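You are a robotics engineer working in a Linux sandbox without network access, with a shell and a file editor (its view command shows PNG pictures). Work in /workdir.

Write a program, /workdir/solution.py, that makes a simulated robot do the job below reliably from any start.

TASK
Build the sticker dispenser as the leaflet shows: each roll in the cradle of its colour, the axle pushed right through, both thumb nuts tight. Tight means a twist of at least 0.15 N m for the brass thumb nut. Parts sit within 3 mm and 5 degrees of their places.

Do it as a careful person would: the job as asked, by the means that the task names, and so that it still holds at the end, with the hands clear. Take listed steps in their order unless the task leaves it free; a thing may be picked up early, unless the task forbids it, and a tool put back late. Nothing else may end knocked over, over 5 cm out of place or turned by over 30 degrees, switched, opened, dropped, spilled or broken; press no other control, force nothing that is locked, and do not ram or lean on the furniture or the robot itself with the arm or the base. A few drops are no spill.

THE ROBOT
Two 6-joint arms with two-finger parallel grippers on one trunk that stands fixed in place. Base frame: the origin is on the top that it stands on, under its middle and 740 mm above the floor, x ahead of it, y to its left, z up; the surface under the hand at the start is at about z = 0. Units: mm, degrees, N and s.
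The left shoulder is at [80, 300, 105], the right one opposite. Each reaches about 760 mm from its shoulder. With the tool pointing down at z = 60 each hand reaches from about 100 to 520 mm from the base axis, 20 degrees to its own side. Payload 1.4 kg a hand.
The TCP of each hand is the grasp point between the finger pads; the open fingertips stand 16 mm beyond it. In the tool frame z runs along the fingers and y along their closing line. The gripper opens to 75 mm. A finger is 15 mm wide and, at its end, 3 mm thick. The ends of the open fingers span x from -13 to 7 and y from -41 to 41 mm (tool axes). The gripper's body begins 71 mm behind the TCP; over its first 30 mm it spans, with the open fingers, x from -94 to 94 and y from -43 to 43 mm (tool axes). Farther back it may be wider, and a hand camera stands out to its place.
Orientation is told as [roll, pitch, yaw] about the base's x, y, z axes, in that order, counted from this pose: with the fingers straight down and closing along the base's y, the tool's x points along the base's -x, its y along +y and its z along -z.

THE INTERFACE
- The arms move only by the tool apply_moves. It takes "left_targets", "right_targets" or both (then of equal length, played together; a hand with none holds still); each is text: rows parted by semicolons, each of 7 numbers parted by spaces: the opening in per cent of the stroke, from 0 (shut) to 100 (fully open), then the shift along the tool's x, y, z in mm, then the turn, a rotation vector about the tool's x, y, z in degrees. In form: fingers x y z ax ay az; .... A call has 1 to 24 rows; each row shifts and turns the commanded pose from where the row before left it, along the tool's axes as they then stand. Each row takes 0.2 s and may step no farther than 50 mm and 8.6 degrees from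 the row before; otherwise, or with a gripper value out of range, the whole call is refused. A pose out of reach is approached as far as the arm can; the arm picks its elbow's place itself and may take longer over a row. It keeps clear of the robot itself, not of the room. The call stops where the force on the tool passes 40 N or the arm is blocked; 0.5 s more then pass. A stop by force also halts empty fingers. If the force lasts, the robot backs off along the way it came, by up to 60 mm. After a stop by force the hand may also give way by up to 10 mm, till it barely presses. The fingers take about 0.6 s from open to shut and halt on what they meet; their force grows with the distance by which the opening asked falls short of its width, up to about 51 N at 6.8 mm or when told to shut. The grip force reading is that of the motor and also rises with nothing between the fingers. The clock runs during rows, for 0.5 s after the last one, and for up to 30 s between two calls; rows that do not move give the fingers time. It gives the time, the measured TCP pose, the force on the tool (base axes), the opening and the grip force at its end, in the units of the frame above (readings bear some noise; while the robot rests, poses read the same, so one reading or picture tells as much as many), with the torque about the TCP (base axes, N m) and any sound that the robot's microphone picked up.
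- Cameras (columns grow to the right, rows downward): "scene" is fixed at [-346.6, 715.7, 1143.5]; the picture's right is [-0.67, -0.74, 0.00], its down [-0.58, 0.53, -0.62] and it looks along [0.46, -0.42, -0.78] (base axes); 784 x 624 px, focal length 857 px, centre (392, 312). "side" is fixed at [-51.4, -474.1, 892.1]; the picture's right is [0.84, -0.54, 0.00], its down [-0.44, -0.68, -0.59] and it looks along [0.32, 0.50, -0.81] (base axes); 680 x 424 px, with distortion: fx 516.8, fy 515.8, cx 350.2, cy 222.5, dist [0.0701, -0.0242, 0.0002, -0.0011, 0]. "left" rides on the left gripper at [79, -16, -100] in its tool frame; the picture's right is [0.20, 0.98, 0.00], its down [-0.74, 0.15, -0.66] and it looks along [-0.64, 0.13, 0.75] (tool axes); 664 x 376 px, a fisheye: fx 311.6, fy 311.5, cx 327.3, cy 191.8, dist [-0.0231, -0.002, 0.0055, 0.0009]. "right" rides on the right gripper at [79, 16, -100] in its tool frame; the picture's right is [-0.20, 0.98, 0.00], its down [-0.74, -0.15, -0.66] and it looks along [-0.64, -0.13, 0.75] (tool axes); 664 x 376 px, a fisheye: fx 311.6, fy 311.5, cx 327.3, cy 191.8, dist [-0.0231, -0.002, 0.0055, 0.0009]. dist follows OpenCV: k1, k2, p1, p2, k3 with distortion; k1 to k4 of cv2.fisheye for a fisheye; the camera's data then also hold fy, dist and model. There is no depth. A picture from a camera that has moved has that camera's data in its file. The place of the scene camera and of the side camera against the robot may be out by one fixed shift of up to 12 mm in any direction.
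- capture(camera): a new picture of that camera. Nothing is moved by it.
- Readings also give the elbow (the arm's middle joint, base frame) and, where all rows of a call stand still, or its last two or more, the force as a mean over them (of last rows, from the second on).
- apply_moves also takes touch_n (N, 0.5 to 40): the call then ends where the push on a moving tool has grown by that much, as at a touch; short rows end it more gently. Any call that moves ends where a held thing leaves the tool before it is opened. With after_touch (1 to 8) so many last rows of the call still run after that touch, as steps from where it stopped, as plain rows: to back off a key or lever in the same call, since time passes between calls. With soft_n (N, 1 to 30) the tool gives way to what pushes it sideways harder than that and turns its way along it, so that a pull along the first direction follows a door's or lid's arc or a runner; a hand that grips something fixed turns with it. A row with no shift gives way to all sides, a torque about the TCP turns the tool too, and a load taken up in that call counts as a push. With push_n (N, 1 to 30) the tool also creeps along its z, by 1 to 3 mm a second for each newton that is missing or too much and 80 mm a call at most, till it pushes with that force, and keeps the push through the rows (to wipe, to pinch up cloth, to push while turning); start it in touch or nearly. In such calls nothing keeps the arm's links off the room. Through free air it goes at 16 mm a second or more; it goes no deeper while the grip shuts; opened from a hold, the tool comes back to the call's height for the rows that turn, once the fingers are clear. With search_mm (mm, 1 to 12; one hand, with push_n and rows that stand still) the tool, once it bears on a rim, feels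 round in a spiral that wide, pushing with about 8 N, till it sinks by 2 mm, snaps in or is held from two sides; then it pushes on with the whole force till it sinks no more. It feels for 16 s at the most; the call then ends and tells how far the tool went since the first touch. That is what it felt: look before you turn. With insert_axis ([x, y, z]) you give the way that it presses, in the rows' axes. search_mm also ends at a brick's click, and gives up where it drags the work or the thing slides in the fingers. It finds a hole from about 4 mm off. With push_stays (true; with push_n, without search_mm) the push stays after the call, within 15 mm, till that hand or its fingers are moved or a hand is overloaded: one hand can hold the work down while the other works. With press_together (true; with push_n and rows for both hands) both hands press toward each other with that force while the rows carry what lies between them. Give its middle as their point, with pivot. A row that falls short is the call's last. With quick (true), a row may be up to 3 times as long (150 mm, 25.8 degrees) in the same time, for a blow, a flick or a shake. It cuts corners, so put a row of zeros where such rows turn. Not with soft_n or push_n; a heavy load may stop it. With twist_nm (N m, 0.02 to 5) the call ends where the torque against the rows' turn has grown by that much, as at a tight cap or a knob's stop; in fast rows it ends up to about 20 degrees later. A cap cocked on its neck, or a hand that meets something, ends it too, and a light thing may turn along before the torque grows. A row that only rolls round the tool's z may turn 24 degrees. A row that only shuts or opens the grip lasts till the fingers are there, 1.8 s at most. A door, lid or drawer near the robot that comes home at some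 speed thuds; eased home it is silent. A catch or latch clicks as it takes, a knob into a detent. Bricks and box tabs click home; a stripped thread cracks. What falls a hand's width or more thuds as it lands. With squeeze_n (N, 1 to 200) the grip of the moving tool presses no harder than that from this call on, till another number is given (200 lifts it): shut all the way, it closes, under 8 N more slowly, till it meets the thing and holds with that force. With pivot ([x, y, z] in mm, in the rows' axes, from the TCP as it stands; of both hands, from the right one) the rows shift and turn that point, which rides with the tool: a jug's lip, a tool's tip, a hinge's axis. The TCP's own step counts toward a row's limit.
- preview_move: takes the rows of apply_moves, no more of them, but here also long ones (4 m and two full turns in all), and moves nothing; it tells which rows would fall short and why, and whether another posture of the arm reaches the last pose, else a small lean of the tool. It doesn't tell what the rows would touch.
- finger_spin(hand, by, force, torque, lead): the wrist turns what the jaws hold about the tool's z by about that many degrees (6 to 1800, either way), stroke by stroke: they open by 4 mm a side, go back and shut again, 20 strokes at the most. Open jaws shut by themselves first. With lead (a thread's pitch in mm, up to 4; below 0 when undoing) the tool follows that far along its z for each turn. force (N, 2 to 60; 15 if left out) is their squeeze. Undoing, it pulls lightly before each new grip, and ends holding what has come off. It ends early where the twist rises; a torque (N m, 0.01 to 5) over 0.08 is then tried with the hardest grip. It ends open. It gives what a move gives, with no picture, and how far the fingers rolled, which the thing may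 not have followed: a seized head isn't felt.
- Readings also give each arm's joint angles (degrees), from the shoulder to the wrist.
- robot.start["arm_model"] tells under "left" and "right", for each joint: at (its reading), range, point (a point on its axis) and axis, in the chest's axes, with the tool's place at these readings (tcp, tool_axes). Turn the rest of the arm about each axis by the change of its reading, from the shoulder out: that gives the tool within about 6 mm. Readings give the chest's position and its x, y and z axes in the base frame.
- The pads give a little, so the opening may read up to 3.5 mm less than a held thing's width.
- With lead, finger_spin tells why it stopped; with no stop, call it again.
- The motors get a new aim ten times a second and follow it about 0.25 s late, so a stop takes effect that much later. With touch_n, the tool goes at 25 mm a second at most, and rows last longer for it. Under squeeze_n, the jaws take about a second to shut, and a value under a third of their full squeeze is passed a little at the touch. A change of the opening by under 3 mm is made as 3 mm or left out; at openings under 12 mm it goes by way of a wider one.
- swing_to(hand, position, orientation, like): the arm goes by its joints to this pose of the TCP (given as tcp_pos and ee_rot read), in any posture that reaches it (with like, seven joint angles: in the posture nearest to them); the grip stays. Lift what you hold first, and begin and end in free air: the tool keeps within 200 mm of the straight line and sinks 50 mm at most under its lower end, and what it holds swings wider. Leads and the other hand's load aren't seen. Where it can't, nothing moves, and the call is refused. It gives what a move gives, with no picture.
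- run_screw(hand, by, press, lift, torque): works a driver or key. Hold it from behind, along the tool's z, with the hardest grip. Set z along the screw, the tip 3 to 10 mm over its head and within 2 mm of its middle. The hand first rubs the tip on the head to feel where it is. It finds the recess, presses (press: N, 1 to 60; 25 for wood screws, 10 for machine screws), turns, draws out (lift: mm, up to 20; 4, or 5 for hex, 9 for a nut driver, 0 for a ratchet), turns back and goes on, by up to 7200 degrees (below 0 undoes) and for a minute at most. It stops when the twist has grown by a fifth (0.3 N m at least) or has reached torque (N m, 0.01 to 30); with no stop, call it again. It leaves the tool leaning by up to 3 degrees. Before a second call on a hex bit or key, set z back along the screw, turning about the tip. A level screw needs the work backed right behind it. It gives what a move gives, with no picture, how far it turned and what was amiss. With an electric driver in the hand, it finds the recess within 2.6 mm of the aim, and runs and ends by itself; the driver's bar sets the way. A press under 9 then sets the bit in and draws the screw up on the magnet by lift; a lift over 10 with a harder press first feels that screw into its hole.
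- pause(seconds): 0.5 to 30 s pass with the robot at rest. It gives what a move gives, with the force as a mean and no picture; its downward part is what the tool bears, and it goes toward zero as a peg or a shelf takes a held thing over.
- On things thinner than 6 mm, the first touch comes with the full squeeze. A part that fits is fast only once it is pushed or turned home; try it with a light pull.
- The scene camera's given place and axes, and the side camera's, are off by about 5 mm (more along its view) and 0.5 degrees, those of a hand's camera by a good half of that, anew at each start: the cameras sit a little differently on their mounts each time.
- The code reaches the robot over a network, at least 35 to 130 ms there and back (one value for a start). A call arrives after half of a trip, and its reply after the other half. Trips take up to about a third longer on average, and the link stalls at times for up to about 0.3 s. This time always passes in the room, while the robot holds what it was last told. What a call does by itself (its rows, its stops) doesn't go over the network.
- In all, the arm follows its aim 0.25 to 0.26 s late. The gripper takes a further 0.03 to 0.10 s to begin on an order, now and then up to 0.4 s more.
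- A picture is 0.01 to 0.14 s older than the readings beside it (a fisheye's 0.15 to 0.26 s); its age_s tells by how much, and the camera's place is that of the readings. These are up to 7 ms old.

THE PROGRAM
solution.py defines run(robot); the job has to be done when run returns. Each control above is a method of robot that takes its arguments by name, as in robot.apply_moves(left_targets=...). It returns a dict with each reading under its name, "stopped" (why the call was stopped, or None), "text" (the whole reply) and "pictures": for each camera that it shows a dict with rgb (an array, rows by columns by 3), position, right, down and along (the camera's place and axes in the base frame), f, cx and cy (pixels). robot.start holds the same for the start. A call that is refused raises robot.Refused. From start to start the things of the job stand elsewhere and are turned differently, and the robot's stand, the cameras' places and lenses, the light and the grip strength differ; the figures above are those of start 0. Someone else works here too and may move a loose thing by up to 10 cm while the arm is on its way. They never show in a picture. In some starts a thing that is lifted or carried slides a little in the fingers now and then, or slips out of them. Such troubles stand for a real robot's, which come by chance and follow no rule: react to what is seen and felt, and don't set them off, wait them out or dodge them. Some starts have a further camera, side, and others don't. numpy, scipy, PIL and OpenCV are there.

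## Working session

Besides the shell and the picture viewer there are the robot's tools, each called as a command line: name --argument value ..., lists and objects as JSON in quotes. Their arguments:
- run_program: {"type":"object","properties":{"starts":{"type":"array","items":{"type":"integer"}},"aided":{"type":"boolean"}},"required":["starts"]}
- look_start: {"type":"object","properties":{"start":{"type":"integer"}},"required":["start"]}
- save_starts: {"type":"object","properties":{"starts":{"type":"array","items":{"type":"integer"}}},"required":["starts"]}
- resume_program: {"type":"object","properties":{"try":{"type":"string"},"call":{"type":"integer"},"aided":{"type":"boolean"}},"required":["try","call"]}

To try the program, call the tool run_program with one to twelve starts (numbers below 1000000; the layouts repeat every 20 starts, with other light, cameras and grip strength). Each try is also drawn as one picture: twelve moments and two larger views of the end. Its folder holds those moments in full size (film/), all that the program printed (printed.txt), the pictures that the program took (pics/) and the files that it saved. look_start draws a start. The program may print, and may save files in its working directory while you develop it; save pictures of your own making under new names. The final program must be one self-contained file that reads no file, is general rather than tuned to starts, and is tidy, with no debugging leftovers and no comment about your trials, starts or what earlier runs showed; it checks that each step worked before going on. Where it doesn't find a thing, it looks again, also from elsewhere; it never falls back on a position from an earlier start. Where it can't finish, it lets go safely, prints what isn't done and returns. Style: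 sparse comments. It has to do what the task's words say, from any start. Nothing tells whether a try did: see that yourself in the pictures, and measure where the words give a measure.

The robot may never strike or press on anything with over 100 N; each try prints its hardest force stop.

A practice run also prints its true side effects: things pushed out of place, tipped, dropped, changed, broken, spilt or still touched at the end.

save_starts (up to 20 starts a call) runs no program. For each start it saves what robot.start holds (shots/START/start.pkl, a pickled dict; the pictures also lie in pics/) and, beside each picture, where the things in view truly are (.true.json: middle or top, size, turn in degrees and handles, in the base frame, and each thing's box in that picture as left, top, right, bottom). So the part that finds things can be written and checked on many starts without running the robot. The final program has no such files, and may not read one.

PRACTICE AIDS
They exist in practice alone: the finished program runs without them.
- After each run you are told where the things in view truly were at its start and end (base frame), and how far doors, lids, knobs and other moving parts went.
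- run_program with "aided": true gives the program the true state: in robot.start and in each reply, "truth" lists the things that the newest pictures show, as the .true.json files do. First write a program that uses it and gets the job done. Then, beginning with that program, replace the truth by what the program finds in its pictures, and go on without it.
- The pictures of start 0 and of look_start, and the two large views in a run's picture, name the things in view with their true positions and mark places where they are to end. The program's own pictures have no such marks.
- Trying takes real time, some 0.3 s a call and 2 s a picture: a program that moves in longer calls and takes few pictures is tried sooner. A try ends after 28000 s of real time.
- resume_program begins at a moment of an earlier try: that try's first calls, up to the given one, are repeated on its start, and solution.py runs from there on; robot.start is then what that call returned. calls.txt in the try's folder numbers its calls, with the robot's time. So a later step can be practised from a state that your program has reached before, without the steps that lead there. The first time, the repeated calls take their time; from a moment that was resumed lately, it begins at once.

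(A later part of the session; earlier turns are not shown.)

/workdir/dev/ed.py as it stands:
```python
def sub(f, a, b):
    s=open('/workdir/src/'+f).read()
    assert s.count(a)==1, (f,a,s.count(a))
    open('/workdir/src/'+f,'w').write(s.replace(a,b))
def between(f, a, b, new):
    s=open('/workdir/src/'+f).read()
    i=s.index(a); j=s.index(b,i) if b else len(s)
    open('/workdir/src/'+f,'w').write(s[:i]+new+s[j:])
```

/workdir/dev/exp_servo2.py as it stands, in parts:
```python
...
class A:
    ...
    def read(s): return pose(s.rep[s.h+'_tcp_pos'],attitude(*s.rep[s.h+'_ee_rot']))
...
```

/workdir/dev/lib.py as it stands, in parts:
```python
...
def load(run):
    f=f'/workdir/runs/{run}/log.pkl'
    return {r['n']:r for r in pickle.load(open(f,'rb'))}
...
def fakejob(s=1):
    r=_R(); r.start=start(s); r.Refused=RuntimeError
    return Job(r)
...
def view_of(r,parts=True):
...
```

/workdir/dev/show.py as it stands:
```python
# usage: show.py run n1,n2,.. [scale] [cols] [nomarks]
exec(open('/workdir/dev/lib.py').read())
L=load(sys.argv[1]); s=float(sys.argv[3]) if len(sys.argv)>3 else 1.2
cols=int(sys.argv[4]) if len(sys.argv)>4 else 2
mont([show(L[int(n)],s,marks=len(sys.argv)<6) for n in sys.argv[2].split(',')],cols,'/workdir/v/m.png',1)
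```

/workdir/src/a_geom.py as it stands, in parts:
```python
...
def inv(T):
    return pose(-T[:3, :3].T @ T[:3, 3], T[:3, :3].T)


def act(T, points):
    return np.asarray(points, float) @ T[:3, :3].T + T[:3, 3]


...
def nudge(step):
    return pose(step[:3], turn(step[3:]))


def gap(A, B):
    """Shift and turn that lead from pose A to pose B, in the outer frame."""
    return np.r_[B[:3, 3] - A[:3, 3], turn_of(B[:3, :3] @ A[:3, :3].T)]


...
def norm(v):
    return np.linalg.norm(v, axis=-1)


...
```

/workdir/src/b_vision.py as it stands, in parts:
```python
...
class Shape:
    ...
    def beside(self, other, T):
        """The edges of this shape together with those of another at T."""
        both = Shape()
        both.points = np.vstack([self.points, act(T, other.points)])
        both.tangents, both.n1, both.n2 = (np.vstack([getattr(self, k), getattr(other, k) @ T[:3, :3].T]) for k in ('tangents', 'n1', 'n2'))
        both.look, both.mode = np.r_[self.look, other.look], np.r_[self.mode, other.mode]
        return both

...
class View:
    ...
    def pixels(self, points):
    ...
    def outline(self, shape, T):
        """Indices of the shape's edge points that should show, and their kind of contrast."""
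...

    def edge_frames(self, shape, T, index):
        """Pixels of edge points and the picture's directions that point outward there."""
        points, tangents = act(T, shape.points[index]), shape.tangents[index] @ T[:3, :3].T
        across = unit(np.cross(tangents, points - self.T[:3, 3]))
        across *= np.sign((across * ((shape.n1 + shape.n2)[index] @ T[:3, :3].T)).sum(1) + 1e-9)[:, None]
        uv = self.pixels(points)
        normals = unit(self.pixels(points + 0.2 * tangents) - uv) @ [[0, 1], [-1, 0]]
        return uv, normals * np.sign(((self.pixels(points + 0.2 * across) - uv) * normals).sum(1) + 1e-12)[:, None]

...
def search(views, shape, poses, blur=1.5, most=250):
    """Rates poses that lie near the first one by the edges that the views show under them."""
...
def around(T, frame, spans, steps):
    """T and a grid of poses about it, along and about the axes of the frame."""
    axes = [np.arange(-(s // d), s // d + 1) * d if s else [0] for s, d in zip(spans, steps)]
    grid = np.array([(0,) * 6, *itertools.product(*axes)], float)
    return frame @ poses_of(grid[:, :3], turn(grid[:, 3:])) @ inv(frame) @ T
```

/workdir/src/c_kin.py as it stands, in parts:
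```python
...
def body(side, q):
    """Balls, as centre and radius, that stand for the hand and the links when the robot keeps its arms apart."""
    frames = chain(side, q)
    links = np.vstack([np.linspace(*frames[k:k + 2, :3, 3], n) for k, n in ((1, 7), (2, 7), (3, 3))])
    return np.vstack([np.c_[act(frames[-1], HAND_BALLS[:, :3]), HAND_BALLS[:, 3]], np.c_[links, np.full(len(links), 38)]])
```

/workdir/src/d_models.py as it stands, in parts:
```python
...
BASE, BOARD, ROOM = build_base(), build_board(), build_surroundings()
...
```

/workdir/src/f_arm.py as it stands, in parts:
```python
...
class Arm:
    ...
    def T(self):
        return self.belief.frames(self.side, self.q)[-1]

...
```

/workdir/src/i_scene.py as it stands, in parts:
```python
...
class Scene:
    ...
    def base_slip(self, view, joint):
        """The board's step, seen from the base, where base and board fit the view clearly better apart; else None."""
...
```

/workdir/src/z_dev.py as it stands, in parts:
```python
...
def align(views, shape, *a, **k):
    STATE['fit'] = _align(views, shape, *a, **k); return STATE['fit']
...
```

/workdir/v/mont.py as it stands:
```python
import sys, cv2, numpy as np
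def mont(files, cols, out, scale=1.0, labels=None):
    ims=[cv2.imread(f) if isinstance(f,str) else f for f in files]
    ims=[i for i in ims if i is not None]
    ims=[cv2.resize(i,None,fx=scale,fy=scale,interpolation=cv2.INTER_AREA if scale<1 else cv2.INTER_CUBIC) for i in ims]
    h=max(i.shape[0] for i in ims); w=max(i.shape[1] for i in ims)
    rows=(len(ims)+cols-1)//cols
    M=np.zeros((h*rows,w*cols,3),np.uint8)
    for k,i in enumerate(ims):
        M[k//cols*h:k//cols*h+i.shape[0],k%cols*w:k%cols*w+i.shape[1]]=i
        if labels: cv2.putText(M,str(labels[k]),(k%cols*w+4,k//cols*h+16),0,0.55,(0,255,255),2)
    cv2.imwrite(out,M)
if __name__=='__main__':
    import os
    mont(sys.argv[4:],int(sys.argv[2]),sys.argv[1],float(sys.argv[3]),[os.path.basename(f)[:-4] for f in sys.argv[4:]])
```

```bash
cd /workdir && for s in 48 43; do echo "=== $s"; sed -n '/PLAN axle/,$p' runs/019_start$s/printed.txt | grep -vE "shake|taken|pic [0-9]+ .*kit 0.[5-9]" | cut -c1-150 | head -62; done
```

```text
=== 48
PLAN axle left cost 1.8 final w 19.6 z [ 0.   -0.17 -0.98] [ 0.49 -0.17 -0.85] 0.5s
  [456] travel left [-33.  43.  56.  73.  -5. -58.] err [-1.5 -0.1  2.4 -0.  -0.1 -0.1]
  refit axle ok 0.88 n100 [130.2  -0.5  27.4] off 133.9 mm 0.8 deg
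    line err [-0.6  1.9  1.2 -0.3  0.1  0.2] F [-5.0, 2.5, 0.4]
    line err [-0.1  1.1 -0.4  0.1  0.2  0.2] F [1.1, 0.3, 1.5]
    opening 0 -> 19.0 54.0
    line err [ 0.3  0.3 -1.2 -0.   0.1 -0. ] F [-5.5, 4.1, -3.2]
  [469] travel left [-71.  53.  43.  60.  27. -27.] err [-2.5 -0.8 -0.5 -0.4  0.5  0.3]
  held axle 0.77/75 v1 sure at [  -7.7 -231.9   18.4    0.9    0.     0.7] hold [110.5  -0.1 -21.9] chg [-1.7 -5.2  1.5]
    REPLY None ['right hand out of reach, approached as far as the arm can: row 19 (row 19: the arm would meet the other arm; short by 7.0 mm and 2.0 
  [482] travel right [-20. -20.  95.  80.   0.   0.] err [-1.8  1.2 -0.2  0.  -0.  -0.1]
  watch False
  held axle 0.76/75 v1 sure at [  -7.8 -231.8   18.9    1.2    0.     1.1] hold [110.4  -0.4 -22.7] chg [-0.1 -0.8  0.4]
    line err [-1.6  0.6 -4.5  0.1  0.7  0.1] F [3.7, -14.2, 0.2]
    line err [-1.5  0.4 -4.1  0.1  0.6  0.1] F [-0.3, -0.5, -2.6]
  held axle 0.75/73 v1 sure at [  -1.6 -228.8   -2.3    0.2    0.     0.2] hold [110.4  -0.6 -23. ] chg [-0.  -0.3  0.1]
  held axle 0.75/73 v1 sure at [  -0.4 -231.6    0.4   -0.3   -0.    -0.1] hold [110.4  -0.7 -23.3] chg [-0.  -0.2  0.1]
    line err [-0.  -6.8  2.8 -1.5 -0.7 -0.2] F [1.2, -8.9, 0.5]
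    line err [ 0.5 -0.1 -0.1 -0.4  0.2  0.1] F [-2.3, 9.2, -2.5]
    line err [-1.6 -7.5  0.5 -1.3  0.1 -0.1] F [0.4, -9.8, 0.4]
    line err [-0.3 -0.5 -1.7 -0.2  0.6 -0.2] F [-4.3, 16.3, -4.5]
    line err [-0.5 -7.3  0.6 -1.8  0.1 -0.1] F [-0.7, -3.0, -1.5]
    line err [ 0.1  0.9 -2.3 -0.1  0.5  0. ] F [-1.7, 9.2, -2.5]
    line err [-0.8 -7.3  1.6 -1.6 -0.1 -0.2] F [2.4, -9.8, 1.0]
    line err [ 0.4  0.8 -0.4 -0.3  0.5 -0.1] F [-3.3, 12.1, -4.5]
    line err [ 0.  -7.2  1.5 -1.5 -0.2 -0.1] F [1.6, -9.7, 0.2]
    line err [ 0.3  0.7 -1.4 -0.3  0.4  0.4] F [-2.6, 9.0, -2.6]
    line err [ 0.   1.2 -3.   0.1  0.3  0.4] F [-2.2, 9.0, -3.0]
[519] pic 86 left kit 1.00/198 [ 1.33  1.01  0.33 -0.   -0.02  0.18] 
  held axle 0.82/79 v1 sure at [  -1.2 -228.2   28.9    0.7    0.     1.6] hold [109.8  -1.1 -24.6] chg [-0.6 -1.3  1.1]
  watch False
  held axle 0.84/82 v1 sure at [  -2.1 -228.3   30.     1.2    0.     2.1] hold [109.4  -1.4 -25.9] chg [-0.4 -1.3  0.7]
    line err [-0.9  0.7 -3.1  0.2  0.6  0.2] F [2.4, -6.4, 0.4]
    line err [-1.5  1.1 -3.8  0.2  0.5  0.1] F [1.2, -1.6, -1.4]
  held axle 0.72/71 v1 sure at [  -0.8 -229.5   -2.9   -0.2    0.    -0.2] hold [109.4  -1.4 -25.3] chg [ 0.   0.6 -0.2]
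    line err [-0.6  0.8  0.4  0.  -0.   0. ] F [-2.6, 11.0, -2.4]
  held axle 0.74/72 v1 sure at [  -0.4 -228.7    0.5    0.1   -0.     0.1] hold [109.3  -1.4 -25.1] chg [-0.1  0.1  0.1]
    line err [-1.  -7.1  4.2 -1.5 -0.6 -0.2] F [2.8, -15.6, 1.9]
    line err [-0.8  1.1 -0.1 -0.   0.1 -0.2] F [-4.1, 15.0, -3.2]
    line err [-2.4 -7.7  1.7 -1.2 -0.  -0.6] F [1.3, -9.9, 0.4]
    line err [-0.5  0.7 -1.3 -0.2  0.6 -0. ] F [-3.7, 6.9, -1.9]
    line err [-1.4 -7.9  1.5 -1.9  0.1 -0.2] F [2.0, -9.7, -0.7]
    line err [-0.6  1.1 -1.8  0.   0.6 -0.1] F [-1.6, 7.8, -2.6]
    line err [-0.7 -7.9  0.9 -1.6 -0.2 -0.2] F [2.1, -9.2, 1.4]
    line err [-0.4  1.2 -1.8 -0.   0.6 -0.2] F [-1.8, 8.5, -2.7]
    line err [-1.6 -7.5  1.8 -2.  -0.  -0.2] F [0.9, -6.0, -0.5]
    line err [-0.7  2.1 -1.9 -0.   0.5  0.2] F [-2.1, 8.2, -2.9]
    line err [ 1.9  1.6 -5.2  0.1  0.2  0.5] F [-4.4, 13.7, -5.5]
  held axle 0.83/80 v1 sure at [  -0.1 -227.8   25.2   -0.1    0.     0.8] hold [109.1  -1.5 -24.9] chg [-0.1  0.2  0. ]
    REPLY None ['right hand out of reach, approached as far as the arm can: row 20 (row 20: the arm would meet the other arm; short by 5.0 mm and 1.0 
  [569] travel right [-20. -20.  95.  80.   0.   0.] err [-0.7  1.1 -0.  -0.1 -0.2 -0.1]
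  watch False
[569] pic 96 left kit 1.00/188 [-0.05 -0.35  1.24 -0.14 -0.05 -0.02] 
  held axle 0.86/83 v1 sure at [  -0.3 -228.4   26.3   -0.1    0.     0.9] hold [109.   -1.6 -25.1] chg [-0.2 -0.2  0.2]
    line err [-0.5  1.3 -3.2  0.1  0.5  0.2] F [3.2, -7.7, 0.1]
    line err [-0.5 -0.  -2.6 -0.1  0.3  0.1] F [2.4, -5.5, -1.6]
  held axle 0.77/75 v1 sure at [   0.1 -229.6    1.4    0.2    0.     0.1] hold [108.8  -1.7 -25.2] chg [-0.1 -0.1  0.1]
  held axle 0.76/74 v1 sure at [   0.  -230.3    0.6    0.     0.    -0.1] hold [108.8  -1.6 -24.9] chg [ 0.   0.3 -0.1]
    line err [-0.4 -7.5  4.3 -1.7 -0.7 -0.3] F [1.2, -8.6, 0.8]
    line err [ 0.7  1.8  0.7 -0.2  0.2 -0.2] F [-5.5, 15.5, -4.5]
    line err [-1.6 -8.2  3.5 -2.1 -0.3 -0.3] F [1.4, -9.1, 0.2]
    line err [-0.6  1.3 -0.3 -0.4  0.6 -0. ] F [-3.3, 12.9, -2.7]
=== 43
PLAN axle right cost 5.4 final w 19.6 z [ 0.    0.64 -0.77] [ 0.    0.64 -0.77] 1.6s
  [485] travel left [ 20. -20.  95.  80.   0.   0.] err [-0.4  0.5  2.   0.2 -0.2 -0.1]
  [490] travel right [24. 24. 92. 48. 37. 60.] err [ 2.   0.1 -0.1  0.1 -0.4  0. ]
  refit axle ok 0.54 n193 [130.4   1.3  27.7] off 133.4 mm 0.2 deg
    line err [-0.9  1.3 -1.3  0.3  0.   0.5] F [2.9, 0.2, 2.0]
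    line err [-0.5 -0.2  0.5  0.2 -0.1  0. ] F [1.5, -1.4, 2.3]
    opening 0 -> 18.9 51.0
    line err [-2.5 -2.5 -4.3 -0.7  0.8 -0.2] F [1.0, 0.1, -3.5]
  [502] travel right [-10.  -3. 121.  74.  39. 103.] err [-0.9 -3.4 -2.3 -1.1  0.4  0.2]
  held axle 0.74/97 v1 sure at [  -1.3 -233.2    9.2   -1.9    0.     0.6] hold [-86.8   0.3  83. ] chg [0.8 0.8 0.8]
  watch True
  BASE SLID (array([ 3.35,  6.26,  0.  ,  0.  ,  0.  , -1.98]),)
  held axle 0.75/288 v2 sure at [  -7.  -226.7   10.6   -1.1    0.    -1. ] hold [-87.9   1.   81.7] chg [-1.1 -1.3 -0.8]
    line err [ 0.3 -2.5 -1.5 -0.7 -0.  -0. ] F [-1.3, 0.9, 0.2]
    line err [ 0.1 -2.1 -2.  -0.7  0.   0.1] F [0.3, -0.3, 0.0]
  held axle 0.70/271 v2 sure at [  -0.6 -231.    -1.3   -0.1   -0.     0.3] hold [-88.2   1.3  81.1] chg [-0.3 -0.6 -0.2]
  held axle 0.75/285 v2 sure at [  -0.1 -230.6   -0.4   -0.2   -0.     0.1] hold [-88.3   1.4  81.2] chg [-0.1  0.1 -0. ]
  [535] travel left [ 20. -20.  95.  80.   0.   0.] err [ 0.4 -1.   0.7 -0.  -0.2 -0.1]
    line err [-1.7 -2.7 -0.2 -0.3  0.2 -0.1] F [3.1, -5.4, 0.0]
    line err [ -3.8 -33.2  -5.8  -8.7   0.5  -1.2] F [2.0, -15.5, 2.2]
    line err [ -0.9 -13.9  -6.4  -4.7   0.4   0.2] F [-3.4, -0.9, -2.5]
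    line err [ -4.8 -31.1  -7.7  -7.9   0.6  -0.9] F [1.0, -13.4, 1.4]
    line err [-2.7 -8.5 -5.7 -3.1  0.7  0.3] F [-3.0, 0.6, -2.0]
    line err [-2.3 -6.1 -3.3 -2.2  0.3 -0. ] F [3.3, -1.2, -1.2]
    line err [-2.5 -3.9 -3.8 -1.7  0.6  0.1] F [-3.1, 2.2, -3.6]
    line err [-0.8 -5.5 -2.5 -1.9  0.  -0.2] F [2.4, -2.2, -0.7]
    line err [-1.5 -4.1 -2.9 -1.7  0.5  0.1] F [1.5, 0.0, -1.6]
    line err [-3.2 -3.7 -3.1 -1.6  0.4 -0.1] F [3.7, -2.0, -0.5]
    line err [ -8.5 -27.6  -9.2  -7.6   1.9  -1.6] F [2.0, -11.9, 1.1]
    line err [-3.2 -4.3 -5.2 -2.3  1.   0.1] F [0.3, 1.0, -2.6]
    line err [-0.4 -5.7 -1.5 -2.  -0.   0.1] F [3.8, -1.8, -1.0]
[567] pic 94 right kit 0.48/294 [ 0.16 -0.38  0.27  0.06  0.02 -0.08] 
    line err [-3.6 -5.3 -4.2 -2.5  0.6  0.1] F [-2.6, 1.7, -3.1]
    line err [-0.9 -5.6 -3.3 -2.2  0.1 -0. ] F [4.2, -1.2, -0.1]
    line err [-3.9 -4.4 -4.4 -2.5  0.8 -0.2] F [-4.5, 1.8, -2.9]
    line err [-0.8 -6.1 -4.2 -2.2  0.4 -0.3] F [0.1, -1.6, -1.8]
    line err [-2.4 -5.8 -4.7 -2.2  0.5  0. ] F [-3.1, 1.4, -1.9]
    line err [-1.8 -6.2 -2.7 -2.3  0.3 -0.4] F [1.6, -1.6, -0.4]
[581] pic 97 right kit 0.47/351 [ 0.19 -0.47  0.02 -0.    0.04 -0.1 ] 
    line err [-2.3 -5.7 -4.4 -2.2  0.4 -0.1] F [-3.2, 1.4, -3.1]
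    line err [ 0.4 -4.1 -3.6 -1.6  0.1  0.4] F [-2.8, 2.1, -2.8]
  held axle 0.63/92 v1 sure at [  -0.5 -230.6   12.2   10.7    0.     0.5] hold [-103.7    1.7   69.1] chg [-15.4 -12.  -12.2]
  BASE SLID (array([-2.76, -7.25,  0.  ,  0.  ,  0.  ,  1.96]),)
  watch True
  held axle 0.61/234 v2 sure at [   4.5 -244.3   18.4   12.3    0.     3. ] hold [-102.3    2.8   60.4] chg [ 1.4 -8.7 -1.6]
    line err [-2.2 -4.6 -1.9 -1.   0.2 -0.4] F [-0.5, -1.2, -1.5]
    line err [-2.  -1.9 -1.3 -1.   0.3 -0.4] F [-3.0, -0.6, -2.8]
  held axle 0.52/196 v2 sure at [  -2.8 -231.2    0.     0.5    0.     0.8] hold [-102.7    3.8   58.5] chg [-0.4 -1.9 -0.9]
    line err [-0.8 -0.6 -0.6 -0.1  0.3 -0.1] F [1.0, -1.8, -4.0]
  LOOSEN ('left', 0.016)
  held axle 0.53/198 v2 sure at [  -0.1 -230.9   -0.2   -0.2   -0.     0.1] hold [-102.3    4.    58.2] chg [ 0.4 -0.3  0.1]
  [628] travel left [ 20. -20.  95.  80.   0.   0.] err [ 0.5 -1.  -0.5 -0.  -0.1 -0. ]
    line err [ 0.1 -1.8  1.2  0.   0.  -0.1] F [3.9, -1.9, 0.1]
    line err [-3.1 -7.8 -0.4 -1.6  0.4 -0.7] F [-0.6, -5.9, 1.5]
    line err [-2.8 -1.5 -1.1 -0.9  0.5  0.1] F [-4.4, 2.4, -3.2]
    line err [-4.7 -8.  -1.8 -1.7  1.3 -0.1] F [-1.8, -4.8, -1.1]
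    line err [ 0.2 -2.3 -1.3 -1.2  0.3 -0. ] F [0.9, 0.3, -2.6]
    line err [-2.3 -7.4 -1.5 -1.5  0.6 -0.5] F [3.7, -5.2, 0.2]
    line err [-1.9 -3.6 -0.5 -1.   0.2  0. ] F [4.6, 0.9, 0.7]
    line err [-2.8 -3.5 -0.1 -0.6  0.5 -0.2] F [-3.7, -4.0, -1.7]
  BASE SLID (array([-3.46,  1.3 ,  0.  ,  0.  ,  0.  ,  1.76]),)
    line err [-3.7 -2.7 -0.3 -0.5  0.8  0.4] F [-0.8, -2.0, 0.7]
```

```bash
cd /workdir && grep -n -B3 -A3 "BASE SLID" runs/019_start43/printed.txt | cut -c1-120 | head -40; grep -c "BASE SLID" runs/019_*/printed.txt; grep -h "BASE SLID" runs/019_*/printed.txt | cut -c1-80
```

```text
334-  held axle 0.74/97 v1 sure at [  -1.3 -233.2    9.2   -1.9    0.     0.6] hold [-86.8   0.3  83. ] chg [0.8 0.8 0.8
335-[509] pic 80 left kit 0.70/251 [ 0.94 -0.33  0.41 -0.   -0.06  0.04] 
336-  watch True
337:  BASE SLID (array([ 3.35,  6.26,  0.  ,  0.  ,  0.  , -1.98]),)
338-[509] pic 81 right kit 0.64/572 [-8.97  6.36 -0.28  0.02  0.04 -1.91] 
339-[509] pic 81 right kit 0.64/572 [-8.97  6.36 -0.28  0.02  0.04 -1.91] 
340-[509] pic 82 left kit 0.53/289 [ 0.06  0.28 -0.12  0.03  0.   -0.05] 
--
386-    line err [ 0.4 -4.1 -3.6 -1.6  0.1  0.4] F [-2.8, 2.1, -2.8]
387-[588] pic 98 right kit 0.52/333 [ 0.69  0.85  0.01  0.09 -0.18  0.25] 
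388-  held axle 0.63/92 v1 sure at [  -0.5 -230.6   12.2   10.7    0.     0.5] hold [-103.7    1.7   69.1] chg [-15.4 -1
389:  BASE SLID (array([-2.76, -7.25,  0.  ,  0.  ,  0.  ,  1.96]),)
390-[595] pic 99 left kit 0.84/595 [ 3.58 -8.81  0.31  0.01 -0.04  1.9 ] 
391-[595] pic 99 left kit 0.84/595 [ 3.58 -8.81  0.31  0.01 -0.04  1.9 ] 
392-  watch True
--
422-[642] pic 109 right kit 0.79/470 [ 0.08 -0.57  0.03 -0.04  0.01 -0.18] 
423-    line err [-1.9 -3.6 -0.5 -1.   0.2  0. ] F [4.6, 0.9, 0.7]
424-    line err [-2.8 -3.5 -0.1 -0.6  0.5 -0.2] F [-3.7, -4.0, -1.7]
425:  BASE SLID (array([-3.46,  1.3 ,  0.  ,  0.  ,  0.  ,  1.76]),)
426-[646] pic 110 right kit 0.74/390 [ 5.21  0.91  0.07  0.07 -0.03  1.63] 
427-[646] pic 110 right kit 0.74/390 [ 5.21  0.91  0.07  0.07 -0.03  1.63] 
428-    line err [-3.7 -2.7 -0.3 -0.5  0.8  0.4] F [-0.8, -2.0, 0.7]
--
447-    line err [-1.6 -2.1 -1.5 -1.1  0.5  0. ] F [-1.5, 1.2, -4.0]
448-[685] pic 118 right kit 0.70/375 [ 0.    1.33  0.09  0.07 -0.01  0.28] 
449-  held axle 0.14/17 v1 UNSURE at [  -2.2 -232.6   -3.6   -1.1    0.     0.3] hold [-102.3    4.    58.2] chg [0. 0. 
450:  BASE SLID (array([ 3.25, -1.43,  0.  ,  0.  ,  0.  , -1.81]),)
451-[691] pic 119 left kit 0.79/608 [-1.15  3.02 -0.48  0.11  0.02 -1.5 ] 
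452-[691] pic 119 left kit 0.79/608 [-1.15  3.02 -0.48  0.11  0.02 -1.5 ] 
453-  watch True
runs/019_start40/printed.txt:0
runs/019_start41/printed.txt:0
runs/019_start42/printed.txt:2
runs/019_start43/printed.txt:4
runs/019_start44/printed.txt:0
runs/019_start45/printed.txt:2
runs/019_start46/printed.txt:2
runs/019_start48/printed.txt:0
runs/019_start52/printed.txt:1
runs/019_start53/printed.txt:0
runs/019_start55/printed.txt:0
runs/019_start56/printed.txt:0
  BASE SLID (array([-10.3,  -4.4,   0. ,   0. ,   0. ,   5.3]),)
  BASE SLID (array([ 5.13, -0.34,  0.  ,  0.  ,  0.  , -6.78]),)
  BASE SLID (array([ 3.35,  6.26,  0.  ,  0.  ,  0.  , -1.98]),)
  BASE SLID (array([-2.76, -7.25,  0.  ,  0.  ,  0.  ,  1.96]),)
  BASE SLID (array([-3.46,  1.3 ,  0.  ,  0.  ,  0.  ,  1.76]),)
  BASE SLID (array([ 3.25, -1.43,  0.  ,  0.  ,  0.  , -1.81]),)
  BASE SLID (array([-0.58,  1.88,  0.  ,  0.  ,  0.  ,  0.12]),)
  BASE SLID (array([ 0.47, -1.7 ,  0.  ,  0.  ,  0.  , -0.17]),)
  BASE SLID (array([ 1.89,  0.47,  0.  ,  0.  ,  0.  , -0.15]),)
  BASE SLID (array([-1.07, -0.1 ,  0.  ,  0.  ,  0.  ,  0.58]),)
  BASE SLID (array([1.13, 0.67, 0.  , 0.  , 0.  , 0.05]),)
```

```bash
cd /workdir && cat dev/t_slip.py | head -40; export OMP_NUM_THREADS=1; python dev/show.py 019_start43 79,81,82,110 1 2; grep -A1 "BASE SLID" runs/019_start{42,45,46,52}/printed.txt runs/020_start41/printed.txt | grep pic | cut -c1-120
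```

```text
exec(open('/workdir/dev/lib.py').read())
for run in sys.argv[1:]:
    L=load(run); j=fakejob(); out=[]; t=time.time(); used=0
    for n,r in L.items():
        if n<4: continue
        v=view_of(r); v.blockers[1]=(BOARD,j.board,-0.2)
        free=align([v],BASE.beside(BOARD,j.board),np.eye(4),(5,5,5,2,2,2),v.tool,(6,6,5,5,4,3,2,2))
        c=j.base_slip(v,free)
        if c is not None:
            j.board=nudge(c)@j.board; out.append(f'{n}:{gap(np.eye(4),j.board)[[0,1,5]].round(1)} {free.share:.2f}')
    print(run,len(L),f'{(time.time()-t)/len(L):.2f}s/pic',*out,flush=True)
runs/019_start42/printed.txt-[1099] pic 150 right kit 0.55/102 [  0.94 -10.01   0.16  -0.01  -0.02   5.13] 
runs/019_start42/printed.txt-[1333] pic 176 left kit 0.60/324 [12.14 -2.31 -0.18 -0.15 -0.11 -6.65] 
runs/019_start45/printed.txt-[64] pic 7 right kit 0.67/462 [-0.76  0.36  0.6   0.04 -0.04  0.32] 
runs/019_start45/printed.txt-[109] pic 12 left kit 0.80/340 [ 2.34  0.09 -0.74  0.17  0.11  0.13] 
runs/019_start46/printed.txt-[1347] pic 163 right kit 0.74/326 [-0.65 -0.18  0.36  0.08  0.02  0.62] 
runs/019_start52/printed.txt-[470] pic 75 right kit 0.77/220 [-0.87  0.98  0.17  0.01 -0.09  0.08] 
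runs/020_start41/printed.txt-[560] pic 20 right kit 0.62/331 [ 0.18  0.18 -0.15 -0.08 -0.18 -0.1 ] 
```

View /workdir/v/m.png

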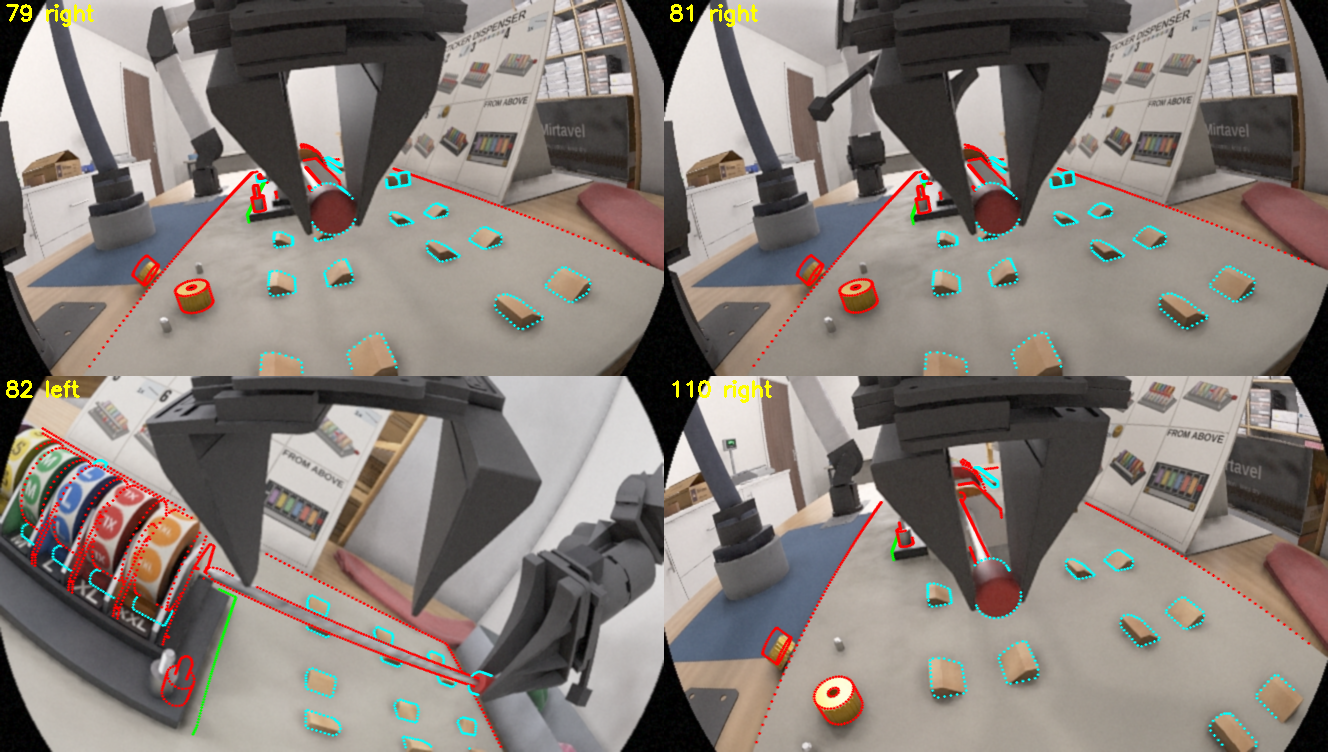

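```bash
cd /workdir && cat > dev/t_slip2.py <<'EOF'
exec(open('/workdir/dev/lib.py').read())
def cells(view, shape, T):
    idx, look = view.outline(shape, T)
    uv = view.pixels(act(T, shape.points[idx]))
    return len(np.unique((uv // 4).astype(int), axis=0)), np.median(norm(act(T, shape.points[idx]) - view.T[:3, 3]))
for spec in sys.argv[1:]:
    run, ns = spec.split(':'); L = load(run); j = fakejob()
    for n in map(int, ns.split(',')):
        r = dict(L[n]); prev = max(m for m in L if m < n)
        board = L[prev].get('board', np.eye(4))
        D = board @ inv(r['board'])
        r.update(T=D @ r['T'], tool=D @ r['tool'], board=board, items=L[prev]['items'] if 0 else r['items'])
        j.board = board
        v = view_of(r)
        free = align([v], BASE.beside(BOARD, board), np.eye(4), (5, 5, 5, 2, 2, 2), v.tool, (6, 6, 5, 5, 4, 3, 2, 2))
        c = j.base_slip(v, free)
        b = align([v], BASE, free.T, (8, 8, 5, 2, 2, 4), np.eye(4), (4, 3, 2, 2))
        k = align([v], BASE, free.T, (.1,) * 6, np.eye(4), (2,))
        print(run, n, None if c is None else c[[0, 1, 5]].round(1), f'joint {free.share:.2f}/{free.shown} base kept {k.share:.2f} own {b.share:.2f}/{b.shown}', 'cells,dist', np.round(cells(v, BASE, free.T)), 'sd', np.sqrt(np.diag(b.spread))[[0, 1, 5]])
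EOF
export OMP_NUM_THREADS=1; grep -A1 "BASE SLID" runs/01[678]_*/printed.txt runs/019_start46/printed.txt | cut -c1-110; python dev/t_slip2.py 019_start42:150,176 019_start43:81,99,110,119 019_start45:7,12 019_start46:163 019_start52:75 020_start41:20
```

```text
runs/019_start46/printed.txt:  BASE SLID (array([ 1.89,  0.47,  0.  ,  0.  ,  0.  , -0.15]),)
runs/019_start46/printed.txt-  LOOSEN ('right', 0.016)
--
runs/019_start46/printed.txt:  BASE SLID (array([-1.07, -0.1 ,  0.  ,  0.  ,  0.  ,  0.58]),)
runs/019_start46/printed.txt-[1347] pic 163 right kit 0.74/326 [-0.65 -0.18  0.36  0.08  0.02  0.62] 
019_start42 150 None joint 0.64/262 base kept 0.80 own 0.80/36 cells,dist [ 26. 164.] sd [1.99 0.73 0.86]
019_start42 176 [ 5.1 -0.3 -6.8] joint 0.53/436 base kept 0.16 own 0.21/172 cells,dist [103. 260.] sd [1.55 1.34 0.65]
019_start43 81 None joint 0.62/953 base kept 0.40 own 0.58/188 cells,dist [ 30. 376.] sd [1.09 6.17 0.29]
019_start43 99 [-2.8 -7.2  2. ] joint 0.70/881 base kept 0.18 own 0.23/285 cells,dist [112. 319.] sd [1.63 1.87 0.5 ]
019_start43 110 None joint 0.78/658 base kept 0.62 own 0.70/82 cells,dist [ 22. 318.] sd [2.62 5.77 1.4 ]
019_start43 119 [ 3.3 -1.4 -1.8] joint 0.70/928 base kept 0.40 own 0.41/299 cells,dist [113. 321.] sd [1.21 1.4  0.35]
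019_start45 7 None joint 0.67/1208 base kept 0.76 own 0.75/646 cells,dist [119. 514.] sd [0.35 2.15 0.12]
019_start45 12 [ 0.5 -1.8 -0.2] joint 0.72/332 base kept 0.70 own 0.98/207 cells,dist [136. 210.] sd [0.31 0.61 0.2 ]
019_start46 163 [-1.  -0.   0.5] joint 0.67/491 base kept 0.57 own 0.94/130 cells,dist [ 77. 288.] sd [0.51 1.56 0.25]
019_start52 75 None joint 0.73/292 base kept 0.85 own 0.86/134 cells,dist [ 93. 126.] sd [0.69 0.63 0.36]
020_start41 20 None joint 0.59/507 base kept 0.66 own 0.72/260 cells,dist [122. 205.] sd [0.18 0.37 0.09]
```

```bash
cd /workdir && python - <<'EOF'
exec(open('/workdir/dev/ed.py').read())
sub('b_vision.py', '''    def edge_frames(self, shape, T, index):''', '''    def extent(self, shape, T):
        """About how many pixels long the shape's edges are in the picture."""
        pixels = self.pixels(act(T, shape.points[self.outline(shape, T)[0]]))
        return 4 * len(np.unique(pixels // 4, axis=0))

    def edge_frames(self, shape, T, index):''')
EOF
cat > dev/t_slip3.py <<'EOF'
exec(open('/workdir/dev/lib.py').read())
def base_slip(self, view, joint):
        fits, loose, flat, gains = [], (8, 8, 5, 2, 2, 4), [0, 1, 5], []
        for shape, T in ((BASE, np.eye(4)), (BOARD, self.board)):
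            fit = align([view], shape, joint.T @ T, loose, np.eye(4), (4, 3, 2, 2))
            if fit.shown < 30:
                return None
            if fit.share < 0.55:
                poses = around(joint.T @ T, joint.T, (16, 16, 0, 0, 0, 7), (2, 2, 1, 1, 1, 1))
                start = poses[search([view], shape, poses, 2, 150).argmax()]
                fit = max(fit, align([view], shape, start, loose, np.eye(4), (4, 3, 2, 2)), key=lambda f: f.share)
            fits.append(fit)
            gains.append(fit.share - align([view], shape, joint.T @ T, (0.01,) * 6, None, (2,)).share)
        base, board = fits
        weights, step = np.linalg.inv(base.spread + board.spread)[flat], np.zeros(6)
        step[flat] = np.linalg.solve(weights[:, flat], weights @ gap(np.eye(4), inv(base.T) @ board.T @ inv(self.board)))
        if min(base.share, board.share) < 0.55 or norm(step * (1, 1, 0, 0, 0, 2)) < 1.2:
            return None
        kept, slid = (align([view], BASE.beside(BOARD, T @ self.board), base.T, loose, np.eye(4), (3, 2, 2)) for T in (np.eye(4), nudge(step)))
        m = slid.lead - (max(kept.lead, joint.lead) + 12 + 0.04 * joint.shown)
        if m > -8: print(run, n, step[flat].round(1), f'margin {m:.0f} shown {base.shown},{board.shown} ext {view.extent(BASE, base.T)},{view.extent(BOARD, board.T)} share {base.share:.2f},{board.share:.2f} gains', np.round(gains, 2), flush=True)
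for run in sys.argv[1:]:
    L = load(run); j = fakejob(); board = np.eye(4)
    for n in L:
        if n < 4 or 'board' not in L[n]: continue
        r = dict(L[n]); D = board @ inv(r['board'])
        r.update(T=D @ r['T'], tool=D @ r['tool'], board=board)
        j.board = board; v = view_of(r)
        free = align([v], BASE.beside(BOARD, board), np.eye(4), (5, 5, 5, 2, 2, 2), v.tool, (6, 6, 5, 5, 4, 3, 2, 2))
        base_slip(j, v, free)
        board = L[n]['board']
EOF
export OMP_NUM_THREADS=1; (python dev/t_slip3.py 019_start{40,41,42,43,44,45} > v/s1.txt &  python dev/t_slip3.py 019_start{46,48,52,53,55,56} 020_start41 021_start41 > v/s2.txt; wait); cat v/s1.txt v/s2.txt
```

```text
019_start41 93 [ 1.7  1.5 -0.2] margin -7 shown 261,307 ext 488,692 share 0.73,0.59 gains [0.07 0.02]
019_start42 176 [ 5.1 -0.3 -6.8] margin 33 shown 263,274 ext 584,752 share 0.59,0.75 gains [0.43 0.  ]
019_start43 99 [-2.8 -7.2  2. ] margin 64 shown 268,736 ext 416,1592 share 0.70,0.84 gains [ 0.51 -0.  ]
019_start43 104 [-3.5 10.   1. ] margin 7 shown 71,607 ext 68,1404 share 0.68,0.75 gains [0.21 0.01]
019_start43 119 [ 3.3 -1.4 -1.8] margin 4 shown 327,672 ext 492,1496 share 0.58,0.83 gains [0.16 0.  ]
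019_start43 122 [  8.  -16.9  -7.6] margin -7 shown 33,601 ext 32,1420 share 0.89,0.72 gains [ 0.59 -0.01]
019_start44 64 [ 0.7  1.1 -0.2] margin -2 shown 230,220 ext 296,664 share 0.90,0.68 gains [0.19 0.02]
019_start45 12 [ 0.5 -1.8 -0.2] margin 20 shown 207,341 ext 556,1116 share 0.98,0.72 gains [0.39 0.  ]
019_start46 163 [-1.  -0.   0.5] margin 34 shown 130,420 ext 280,940 share 0.94,0.73 gains [0.37 0.01]
019_start48 59 [-0.8  2.3  1. ] margin -3 shown 41,239 ext 132,752 share 0.64,0.89 gains [0.42 0.  ]
```

```bash
cd /workdir && grep -h "meet the other" runs/0*/printed.txt | cut -c1-260 | head -20; cat > /tmp/t.py <<'EOF'
exec(open('/workdir/dev/lib.py').read())
C = pickle.load(open('/workdir/runs/019_start48/calls.pkl', 'rb'))
last = {}
for c in C:
    last[c['side']] = c
    if c['side'] == 'right' and norm(c['gap'][:3]) > 15 and 460 < c['t'] < 600:
        a, b = body('left', last['left']['q']), body('right', c['q'])
        d = norm(a[:, None, :3] - b[:, :3]) - a[:, None, 3] - b[:, 3]
        i, j = np.unravel_index(d.argmin(), d.shape)
        print(c['t'], c['by'], 'L', last['left']['q'].round(0), 'R', c['q'].round(0), 'cmd', c['cmd'].round(0), 'gap', d.min().round(1), i, j, a[i], b[j])
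EOF
python /tmp/t.py; cat dev/t_arms.py | head -40
```

```text
    REPLY None ['right hand out of reach, approached as far as the arm can: row 3 (row 3: the arm would meet the other arm; short by 19.0 mm and 4.0 degrees)', 'the right forearm leant on something, up to 9 N']
    REPLY None ['right hand out of reach, approached as far as the arm can: row 3 (row 3: the arm would meet the other arm; short by 4.0 mm and 1.0 degrees)', 'the right forearm leant on something, up to 5 N']
    REPLY None ['right hand out of reach, approached as far as the arm can: row 3 (row 3: the arm would meet the other arm; short by 9.0 mm and 2.0 degrees)', 'the right forearm leant on something, up to 4 N']
    REPLY None ['right hand out of reach, approached as far as the arm can: row 1 (row 1: the arm would meet the other arm; short by 20.0 mm and 5.0 degrees)', 'the right forearm leant on something, up to 4 N']
    REPLY stopped in row 4 (right hand): the arm was blocked (forearm on the other arm); the commanded pose is now the measured one ['right hand out of reach, approached as far as the arm can: row 3 (row 3: the arm would meet the other arm; short by 8.0 mm and
    REPLY None ['right hand out of reach, approached as far as the arm can: row 5 (row 5: the arm would meet the other arm; short by 10.0 mm and 3.0 degrees)']
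    REPLY None ['left hand out of reach, approached as far as the arm can: row 1 (row 1: the arm would meet the other arm; short by 11.0 mm and 2.0 degrees)']
    REPLY None ['left hand out of reach, approached as far as the arm can: row 1 (row 1: the arm would meet the other arm; short by 5.0 mm and 0.0 degrees)']
    REPLY None ['left hand out of reach, approached as far as the arm can: row 1 (row 1: the arm would meet the other arm; short by 4.0 mm and 0.0 degrees)']
    REPLY None ['left hand out of reach, approached as far as the arm can: row 1 (row 1: the arm would meet the other arm; short by 5.0 mm and 0.0 degrees)']
    REPLY None ['left hand out of reach, approached as far as the arm can: row 1 (row 1: the arm would meet the other arm; short by 5.0 mm and 0.0 degrees)']
    REPLY None ['left hand out of reach, approached as far as the arm can: row 1 (row 1: the arm would meet the other arm; short by 4.0 mm and 0.0 degrees)']
    REPLY None ['left hand out of reach, approached as far as the arm can: row 1 (row 1: the arm would meet the other arm; short by 4.0 mm and 0.0 degrees)']
    REPLY None ['left hand out of reach, approached as far as the arm can: row 1 (row 1: the arm would meet the other arm; short by 4.0 mm and 0.0 degrees)']
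    REPLY None ['right hand out of reach, approached as far as the arm can: row 12 (row 12: the arm would meet the other arm; short by 15.0 mm and 4.0 degrees)']
    REPLY None ['left hand out of reach, approached as far as the arm can: row 1 (row 1: the arm would meet the other arm; short by 5.0 mm and 1.0 degrees)']
    REPLY None ['left hand out of reach, approached as far as the arm can: row 1 (row 1: the arm would meet the other arm; short by 6.0 mm and 0.0 degrees)']
    REPLY None ['left hand out of reach, approached as far as the arm can: row 1 (row 1: the arm would meet the other arm; short by 6.0 mm and 0.0 degrees)']
    REPLY None ['left hand out of reach, approached as far as the arm can: row 1 (row 1: the arm would meet the other arm; short by 5.0 mm and 0.0 degrees)']
    REPLY None ['left hand out of reach, approached as far as the arm can: row 1 (row 1: the arm would meet the other arm; short by 5.0 mm and 0.0 degrees)']
476.1 g L [-72.  53.  43.  60.  27. -26.] R [ 5. 28. 47. 86. 43. 77.] cmd [ 6. 22. 69. 70. 44. 79.] gap 48.8 21 9 [ 222.1  -184.53  232.37   38.  ] [ 162.25 -290.45  260.36   38.  ]
563.4 g L [-70.  48.  50.  54.  25. -29.] R [14. 27. 49. 78. 34. 82.] cmd [18. 28. 48. 76. 39. 95.] gap 52.4 21 10 [ 229.16 -171.14  243.38   38.  ] [ 175.44 -272.2   301.6    38.  ]
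exec(open('/workdir/dev/lib.py').read())
def balls(side,q):
    f=chain(side,q); out=[(f'h{k}',act(f[-1],b[:3]),b[3]) for k,b in enumerate(HAND_BALLS)]
    for name,i,j in (('up',1,2),('fore',2,3),('wrist',3,4)):
        out+=[(name+str(k),p,0) for k,p in enumerate(np.linspace(f[i,:3,3],f[j,:3,3],9))]
    return out
for run,t0,t1 in (('016_start28',505,530),('016_start32',620,645),('016_start23',780,860)):
    C=pickle.load(open(f'/workdir/runs/{run}/calls.pkl','rb')); q={}
    print(run)
    for c in C:
        q[c['side']]=c['q']
        if t0<c['t']<t1 and norm(c['gap'][:3])>4:
            d=sorted((round(float(norm(a[1]-b[1])-a[2]-b[2])),a[0],b[0]) for a in balls('left',q['left']) for b in balls('right',q['right']))
            best={}
            for v,a,b in d: best.setdefault((a if a[0]=='h' else a[:2],b if b[0]=='h' else b[:2]),(v,a,b))
            print(round(c['t']),c['side'],c['gap'][:3].round(0),list(best.values())[:5])
```

```bash
cd /workdir && echo "=== 40"; sed -n '/PLAN thumb nut 1/,$p' runs/019_start40/printed.txt | grep -vE "shake|taken" | cut -c1-210 | head -48
```

```text
=== 40
PLAN thumb nut 1 right cost 5.1 via [ -55.  -255.    23.2] w 22 z [-0.29 -0.45 -0.84] [ 0.    0.34 -0.94] 1.4s
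  [660] travel left [ 20. -20.  95.  80.   0.   0.] err [-0.8  1.6  2.3  0.2 -0.2  0.1]
  [665] travel right [ 35.   2. 127.  84. -11. -43.] err [-0.7 -0.8  0.7 -0.5  0.5  0.1]
[665] pic 111 right kit 0.88/121 [-0.43  0.11  0.32  0.06  0.06  0.12] 
  refit thumb nut 1 FAILED 0.30 n28
Trying again: the thumb nut 1 is not where it was.
    opening 38 -> 37.8 0.0
    REPLY None ['right hand out of reach, approached as far as the arm can: row 4 (row 4: joint 4 at its end (1 is at the shoulder); short by 4.0 mm and 0.0 degrees)']
Trying again: the right arm halted: out of reach.
    opening 38 -> 37.8 0.1
    REPLY None ['right hand out of reach, approached as far as the arm can: row 2 (row 2: joint 4 at its end (1 is at the shoulder); short by 7.0 mm and 0.0 degrees)']
Trying again: the right arm halted: out of reach.
    opening 38 -> 37.8 0.1
    REPLY None ['right hand out of reach, approached as far as the arm can: row 2 (row 2: joint 4 at its end (1 is at the shoulder); short by 7.0 mm and 0.0 degrees)']
Trying again: the right arm halted: out of reach.
    opening 38 -> 37.8 0.0
    REPLY None ['right hand out of reach, approached as far as the arm can: row 2 (row 2: joint 4 at its end (1 is at the shoulder); short by 6.0 mm and 0.0 degrees)']
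Trying again: the right arm halted: out of reach.
    opening 38 -> 37.8 0.0
    REPLY None ['right hand out of reach, approached as far as the arm can: row 2 (row 2: joint 4 at its end (1 is at the shoulder); short by 7.0 mm and 0.0 degrees)']
Trying again: the right arm halted: out of reach.
    opening 38 -> 37.8 0.1
    REPLY None ['right hand out of reach, approached as far as the arm can: row 2 (row 2: joint 4 at its end (1 is at the shoulder); short by 7.0 mm and 0.0 degrees)']
Trying again: the right arm halted: out of reach.
Stopped: the thumb nut 1 could not be put in its place. Not done: thumb nut 1, thumb nut 2.
    opening 38 -> 37.8 0.0
    REPLY None ['right hand out of reach, approached as far as the arm can: row 2 (row 2: joint 4 at its end (1 is at the shoulder); short by 7.0 mm and 0.0 degrees)']
  [689] travel right [-20. -20.  95.  80.   0.   0.] err [-3.2  1.6  1.4 -0.1 -0.2 -0.1]
END 689
kit [274.98  85.64   0.  ]
real 845s cpu 79s pics 111
                                                                                                                                                                                                                  
```

```bash
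cd /workdir && echo "=== 56"; sed -n '/PLAN peel bar/,$p' runs/019_start56/printed.txt | grep -vE "shake|taken" | cut -c1-190 | head -60
```

```text
=== 56
PLAN peel bar left cost 1.4 final w 20 z [-0.   -0.17 -0.98] [-0.   -0.17 -0.98] 0.1s
  [613] travel right [-20. -20.  95.  80.   0.   0.] err [-0.5 -1.6  0.8 -0.1 -0.1  0.1]
  [618] travel left [-22. -13. 127.  63. -10. -68.] err [-1.   1.  -1.7  0.2  0.6 -0.1]
[618] pic 111 left kit 0.51/191 [-0.04  0.56  0.26 -0.11  0.01  0.25] 
  refit peel bar ok 0.65 n125 [-80.2 294.4  26.4] off 295.3 mm 0.3 deg
    line err [-1.  -0.3 -3.5  0.4  0.7 -0.2] F [4.8, 1.1, 3.0]
    line err [-0.8  0.7  0.1  0.2  0.5  0.2] F [1.2, 2.9, 3.9]
    opening 0 -> 19.2 52.7
    REPLY stopped in row 6 (left hand): the held thing left the tool; the commanded pose is now the measured one ['stopped in row 6 (left hand): the held thing left the tool; the commanded p
Trying again: the peel bar slipped out.
    opening 14.0 -> 14.0 0.1
    line err [ 0.6 -0.6 -1.1  0.  -0.1  0.1] F [0.2, -1.3, -2.6]
[635] pic 112 left kit 0.68/237 [-0.26 -1.47 -0.37 -0.31  0.06  0.21] 
  detect peel bar 0.58 [112] [-149.3  294.9   14.5] y [0.01 1.   0.04] z [ 0.12 -0.04  0.99] 3s
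  LOOSEN ('left', 0.016)
[646] pic 113 left kit 0.65/259 [ 1.07 -0.15 -0.65 -0.11 -0.25 -0.26] 
[649] pic 114 left kit 0.51/282 [ 0.48  0.2   0.09 -0.06  0.09  0.24] 
  study peel bar False 
[654] pic 115 left kit 0.73/440 [-0.76  0.25 -0.36  0.09  0.3  -0.03] 
  detect peel bar 0.39 [112, 115] [-149.9  231.2   10.9] y [ 0.  1. -0.] z [0.1  0.   0.99] 7s
[664] pic 116 left kit 0.51/235 [ 0.63 -0.36 -0.   -0.15 -0.04  0.19] 
[670] pic 117 left kit 0.76/636 [-0.6   0.66 -0.44  0.25  0.11  0.17] 
  study peel bar False 
  detect peel bar 0.38 [112, 115] [-149.9  215.    10.9] y [ 0.  1. -0.] z [0.1 0.  1. ] 7s
[681] pic 118 left kit 0.73/641 [-0.03  0.33  0.    0.05 -0.04  0.01] 
[687] pic 119 left kit 0.40/139 [0. 0. 0. 0. 0. 0.] NOT LOCATED
  study peel bar False 
  detect peel bar 0.13 [112, 115] [ 11.5 246.7  12.1] y [-0.8  -0.6   0.01] z [ 0.02 -0.01  1.  ] 4s
  detect peel bar 0.28 [112, 115] [-149.9  352.1   10.6] y [ 0.  1. -0.] z [0.1 0.  1. ] 7s
  LOOSEN ('left', 0.016)
  LOOSEN ('left', 0.064)
[703] pic 120 left kit 0.51/188 [ 0.02 -1.29  1.53  0.17 -0.07  0.23] 
  detect peel bar 0.39 [112, 115, 120] [-149.8  217.3   12.4] y [-0.  1. -0.] z [0.29 0.   0.96] 9s
[719] pic 121 left kit 0.68/315 [-0.33  1.43 -0.31 -0.06  0.08 -0.01] 
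  detect peel bar 0.40 [115, 120, 121] [-149.8  112.4   13.3] y [ 0.  1. -0.] z [0.35 0.   0.94] 20s
[744] pic 122 left kit 0.71/448 [-0.68  0.88 -0.19 -0.04  0.13  0.  ] 
[752] pic 123 left kit 0.75/184 [-0.27  0.13 -0.14 -0.05  0.15  0.1 ] 
  study peel bar False 
[758] pic 124 left kit 0.96/275 [ 1.31 -2.69 -0.64 -0.26 -0.05 -0.3 ] 
  detect peel bar 0.00 [112, 115, 124] 8s
  detect peel bar 0.28 [115, 120, 124] [-150.2  366.7   13.8] y [0. 1. 0.] z [ 0.35 -0.    0.94] 8s
[778] pic 125 left kit 0.82/796 [ 0.78  0.21  0.47 -0.12 -0.14  0.1 ] 
  detect peel bar 0.00 [121, 124, 125] 13s
  detect peel bar 0.49 [120, 121, 125] [-149.9  103.7   13.4] y [ 0.  1. -0.] z [0.36 0.   0.93] 10s
[808] pic 126 left kit 0.69/565 [-0.34 -1.02 -0.46  0.19  0.11 -0.17] 
  detect peel bar 0.24 [124, 125, 126] [100.1 302.4  15.9] y [ 0.  1. -0.] z [0.03 0.   1.  ] 8s
[821] pic 127 left kit 0.71/188 [-0.16  0.19 -0.7  -0.07  0.03  0.03] 
  detect peel bar 0.22 [124, 126, 127] [189.2 471.2   4.2] y [ 0.    1.   -0.03] z [0.07 0.03 1.  ] 10s
  LOOSEN ('left', 0.016)
[836] pic 128 left kit 0.72/344 [-0.58 -1.78 -0.99 -0.35  0.37 -0.36] 
  detect peel bar 0.00 [126, 127, 128] 7s
  [850] travel left [ 20. -20.  95.  80.   0.   0.] err [ 0.1 -2.   1.   0.1 -0.3 -0.1]
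[856] pic 129 right kit 0.58/418 [ 0.   -0.78  0.24 -0.12 -0.12 -0.11] 
  detect peel bar 0.36 [125, 128, 129] [-149.8  -51.5   13.4] y [-0.01  1.   -0.05] z [0.04 0.05 1.  ] 14s
[876] pic 130 right kit 0.81/272 [-0.06 -0.25 -0.26 -0.06  0.07 -0.09] 
[879] pic 131 right kit 0.75/94 [-0.3   0.99  1.01  0.3  -0.1   0.28] 
  study peel bar False 
[884] pic 132 right kit 0.86/724 [-1.21  0.73 -0.96 -0.01  0.22  0.2 ] 
  detect peel bar 0.10 [128, 129, 132] [  62.9 -131.2   32.3] y [-0.78 -0.62  0.  ] z [ 0.01 -0.01  1.  ] 17s
  detect peel bar 0.56 [125, 129, 132] [-149.5   12.5   13.2] y [0.01 1.   0.02] z [ 0.25 -0.02  0.97] 9s
```

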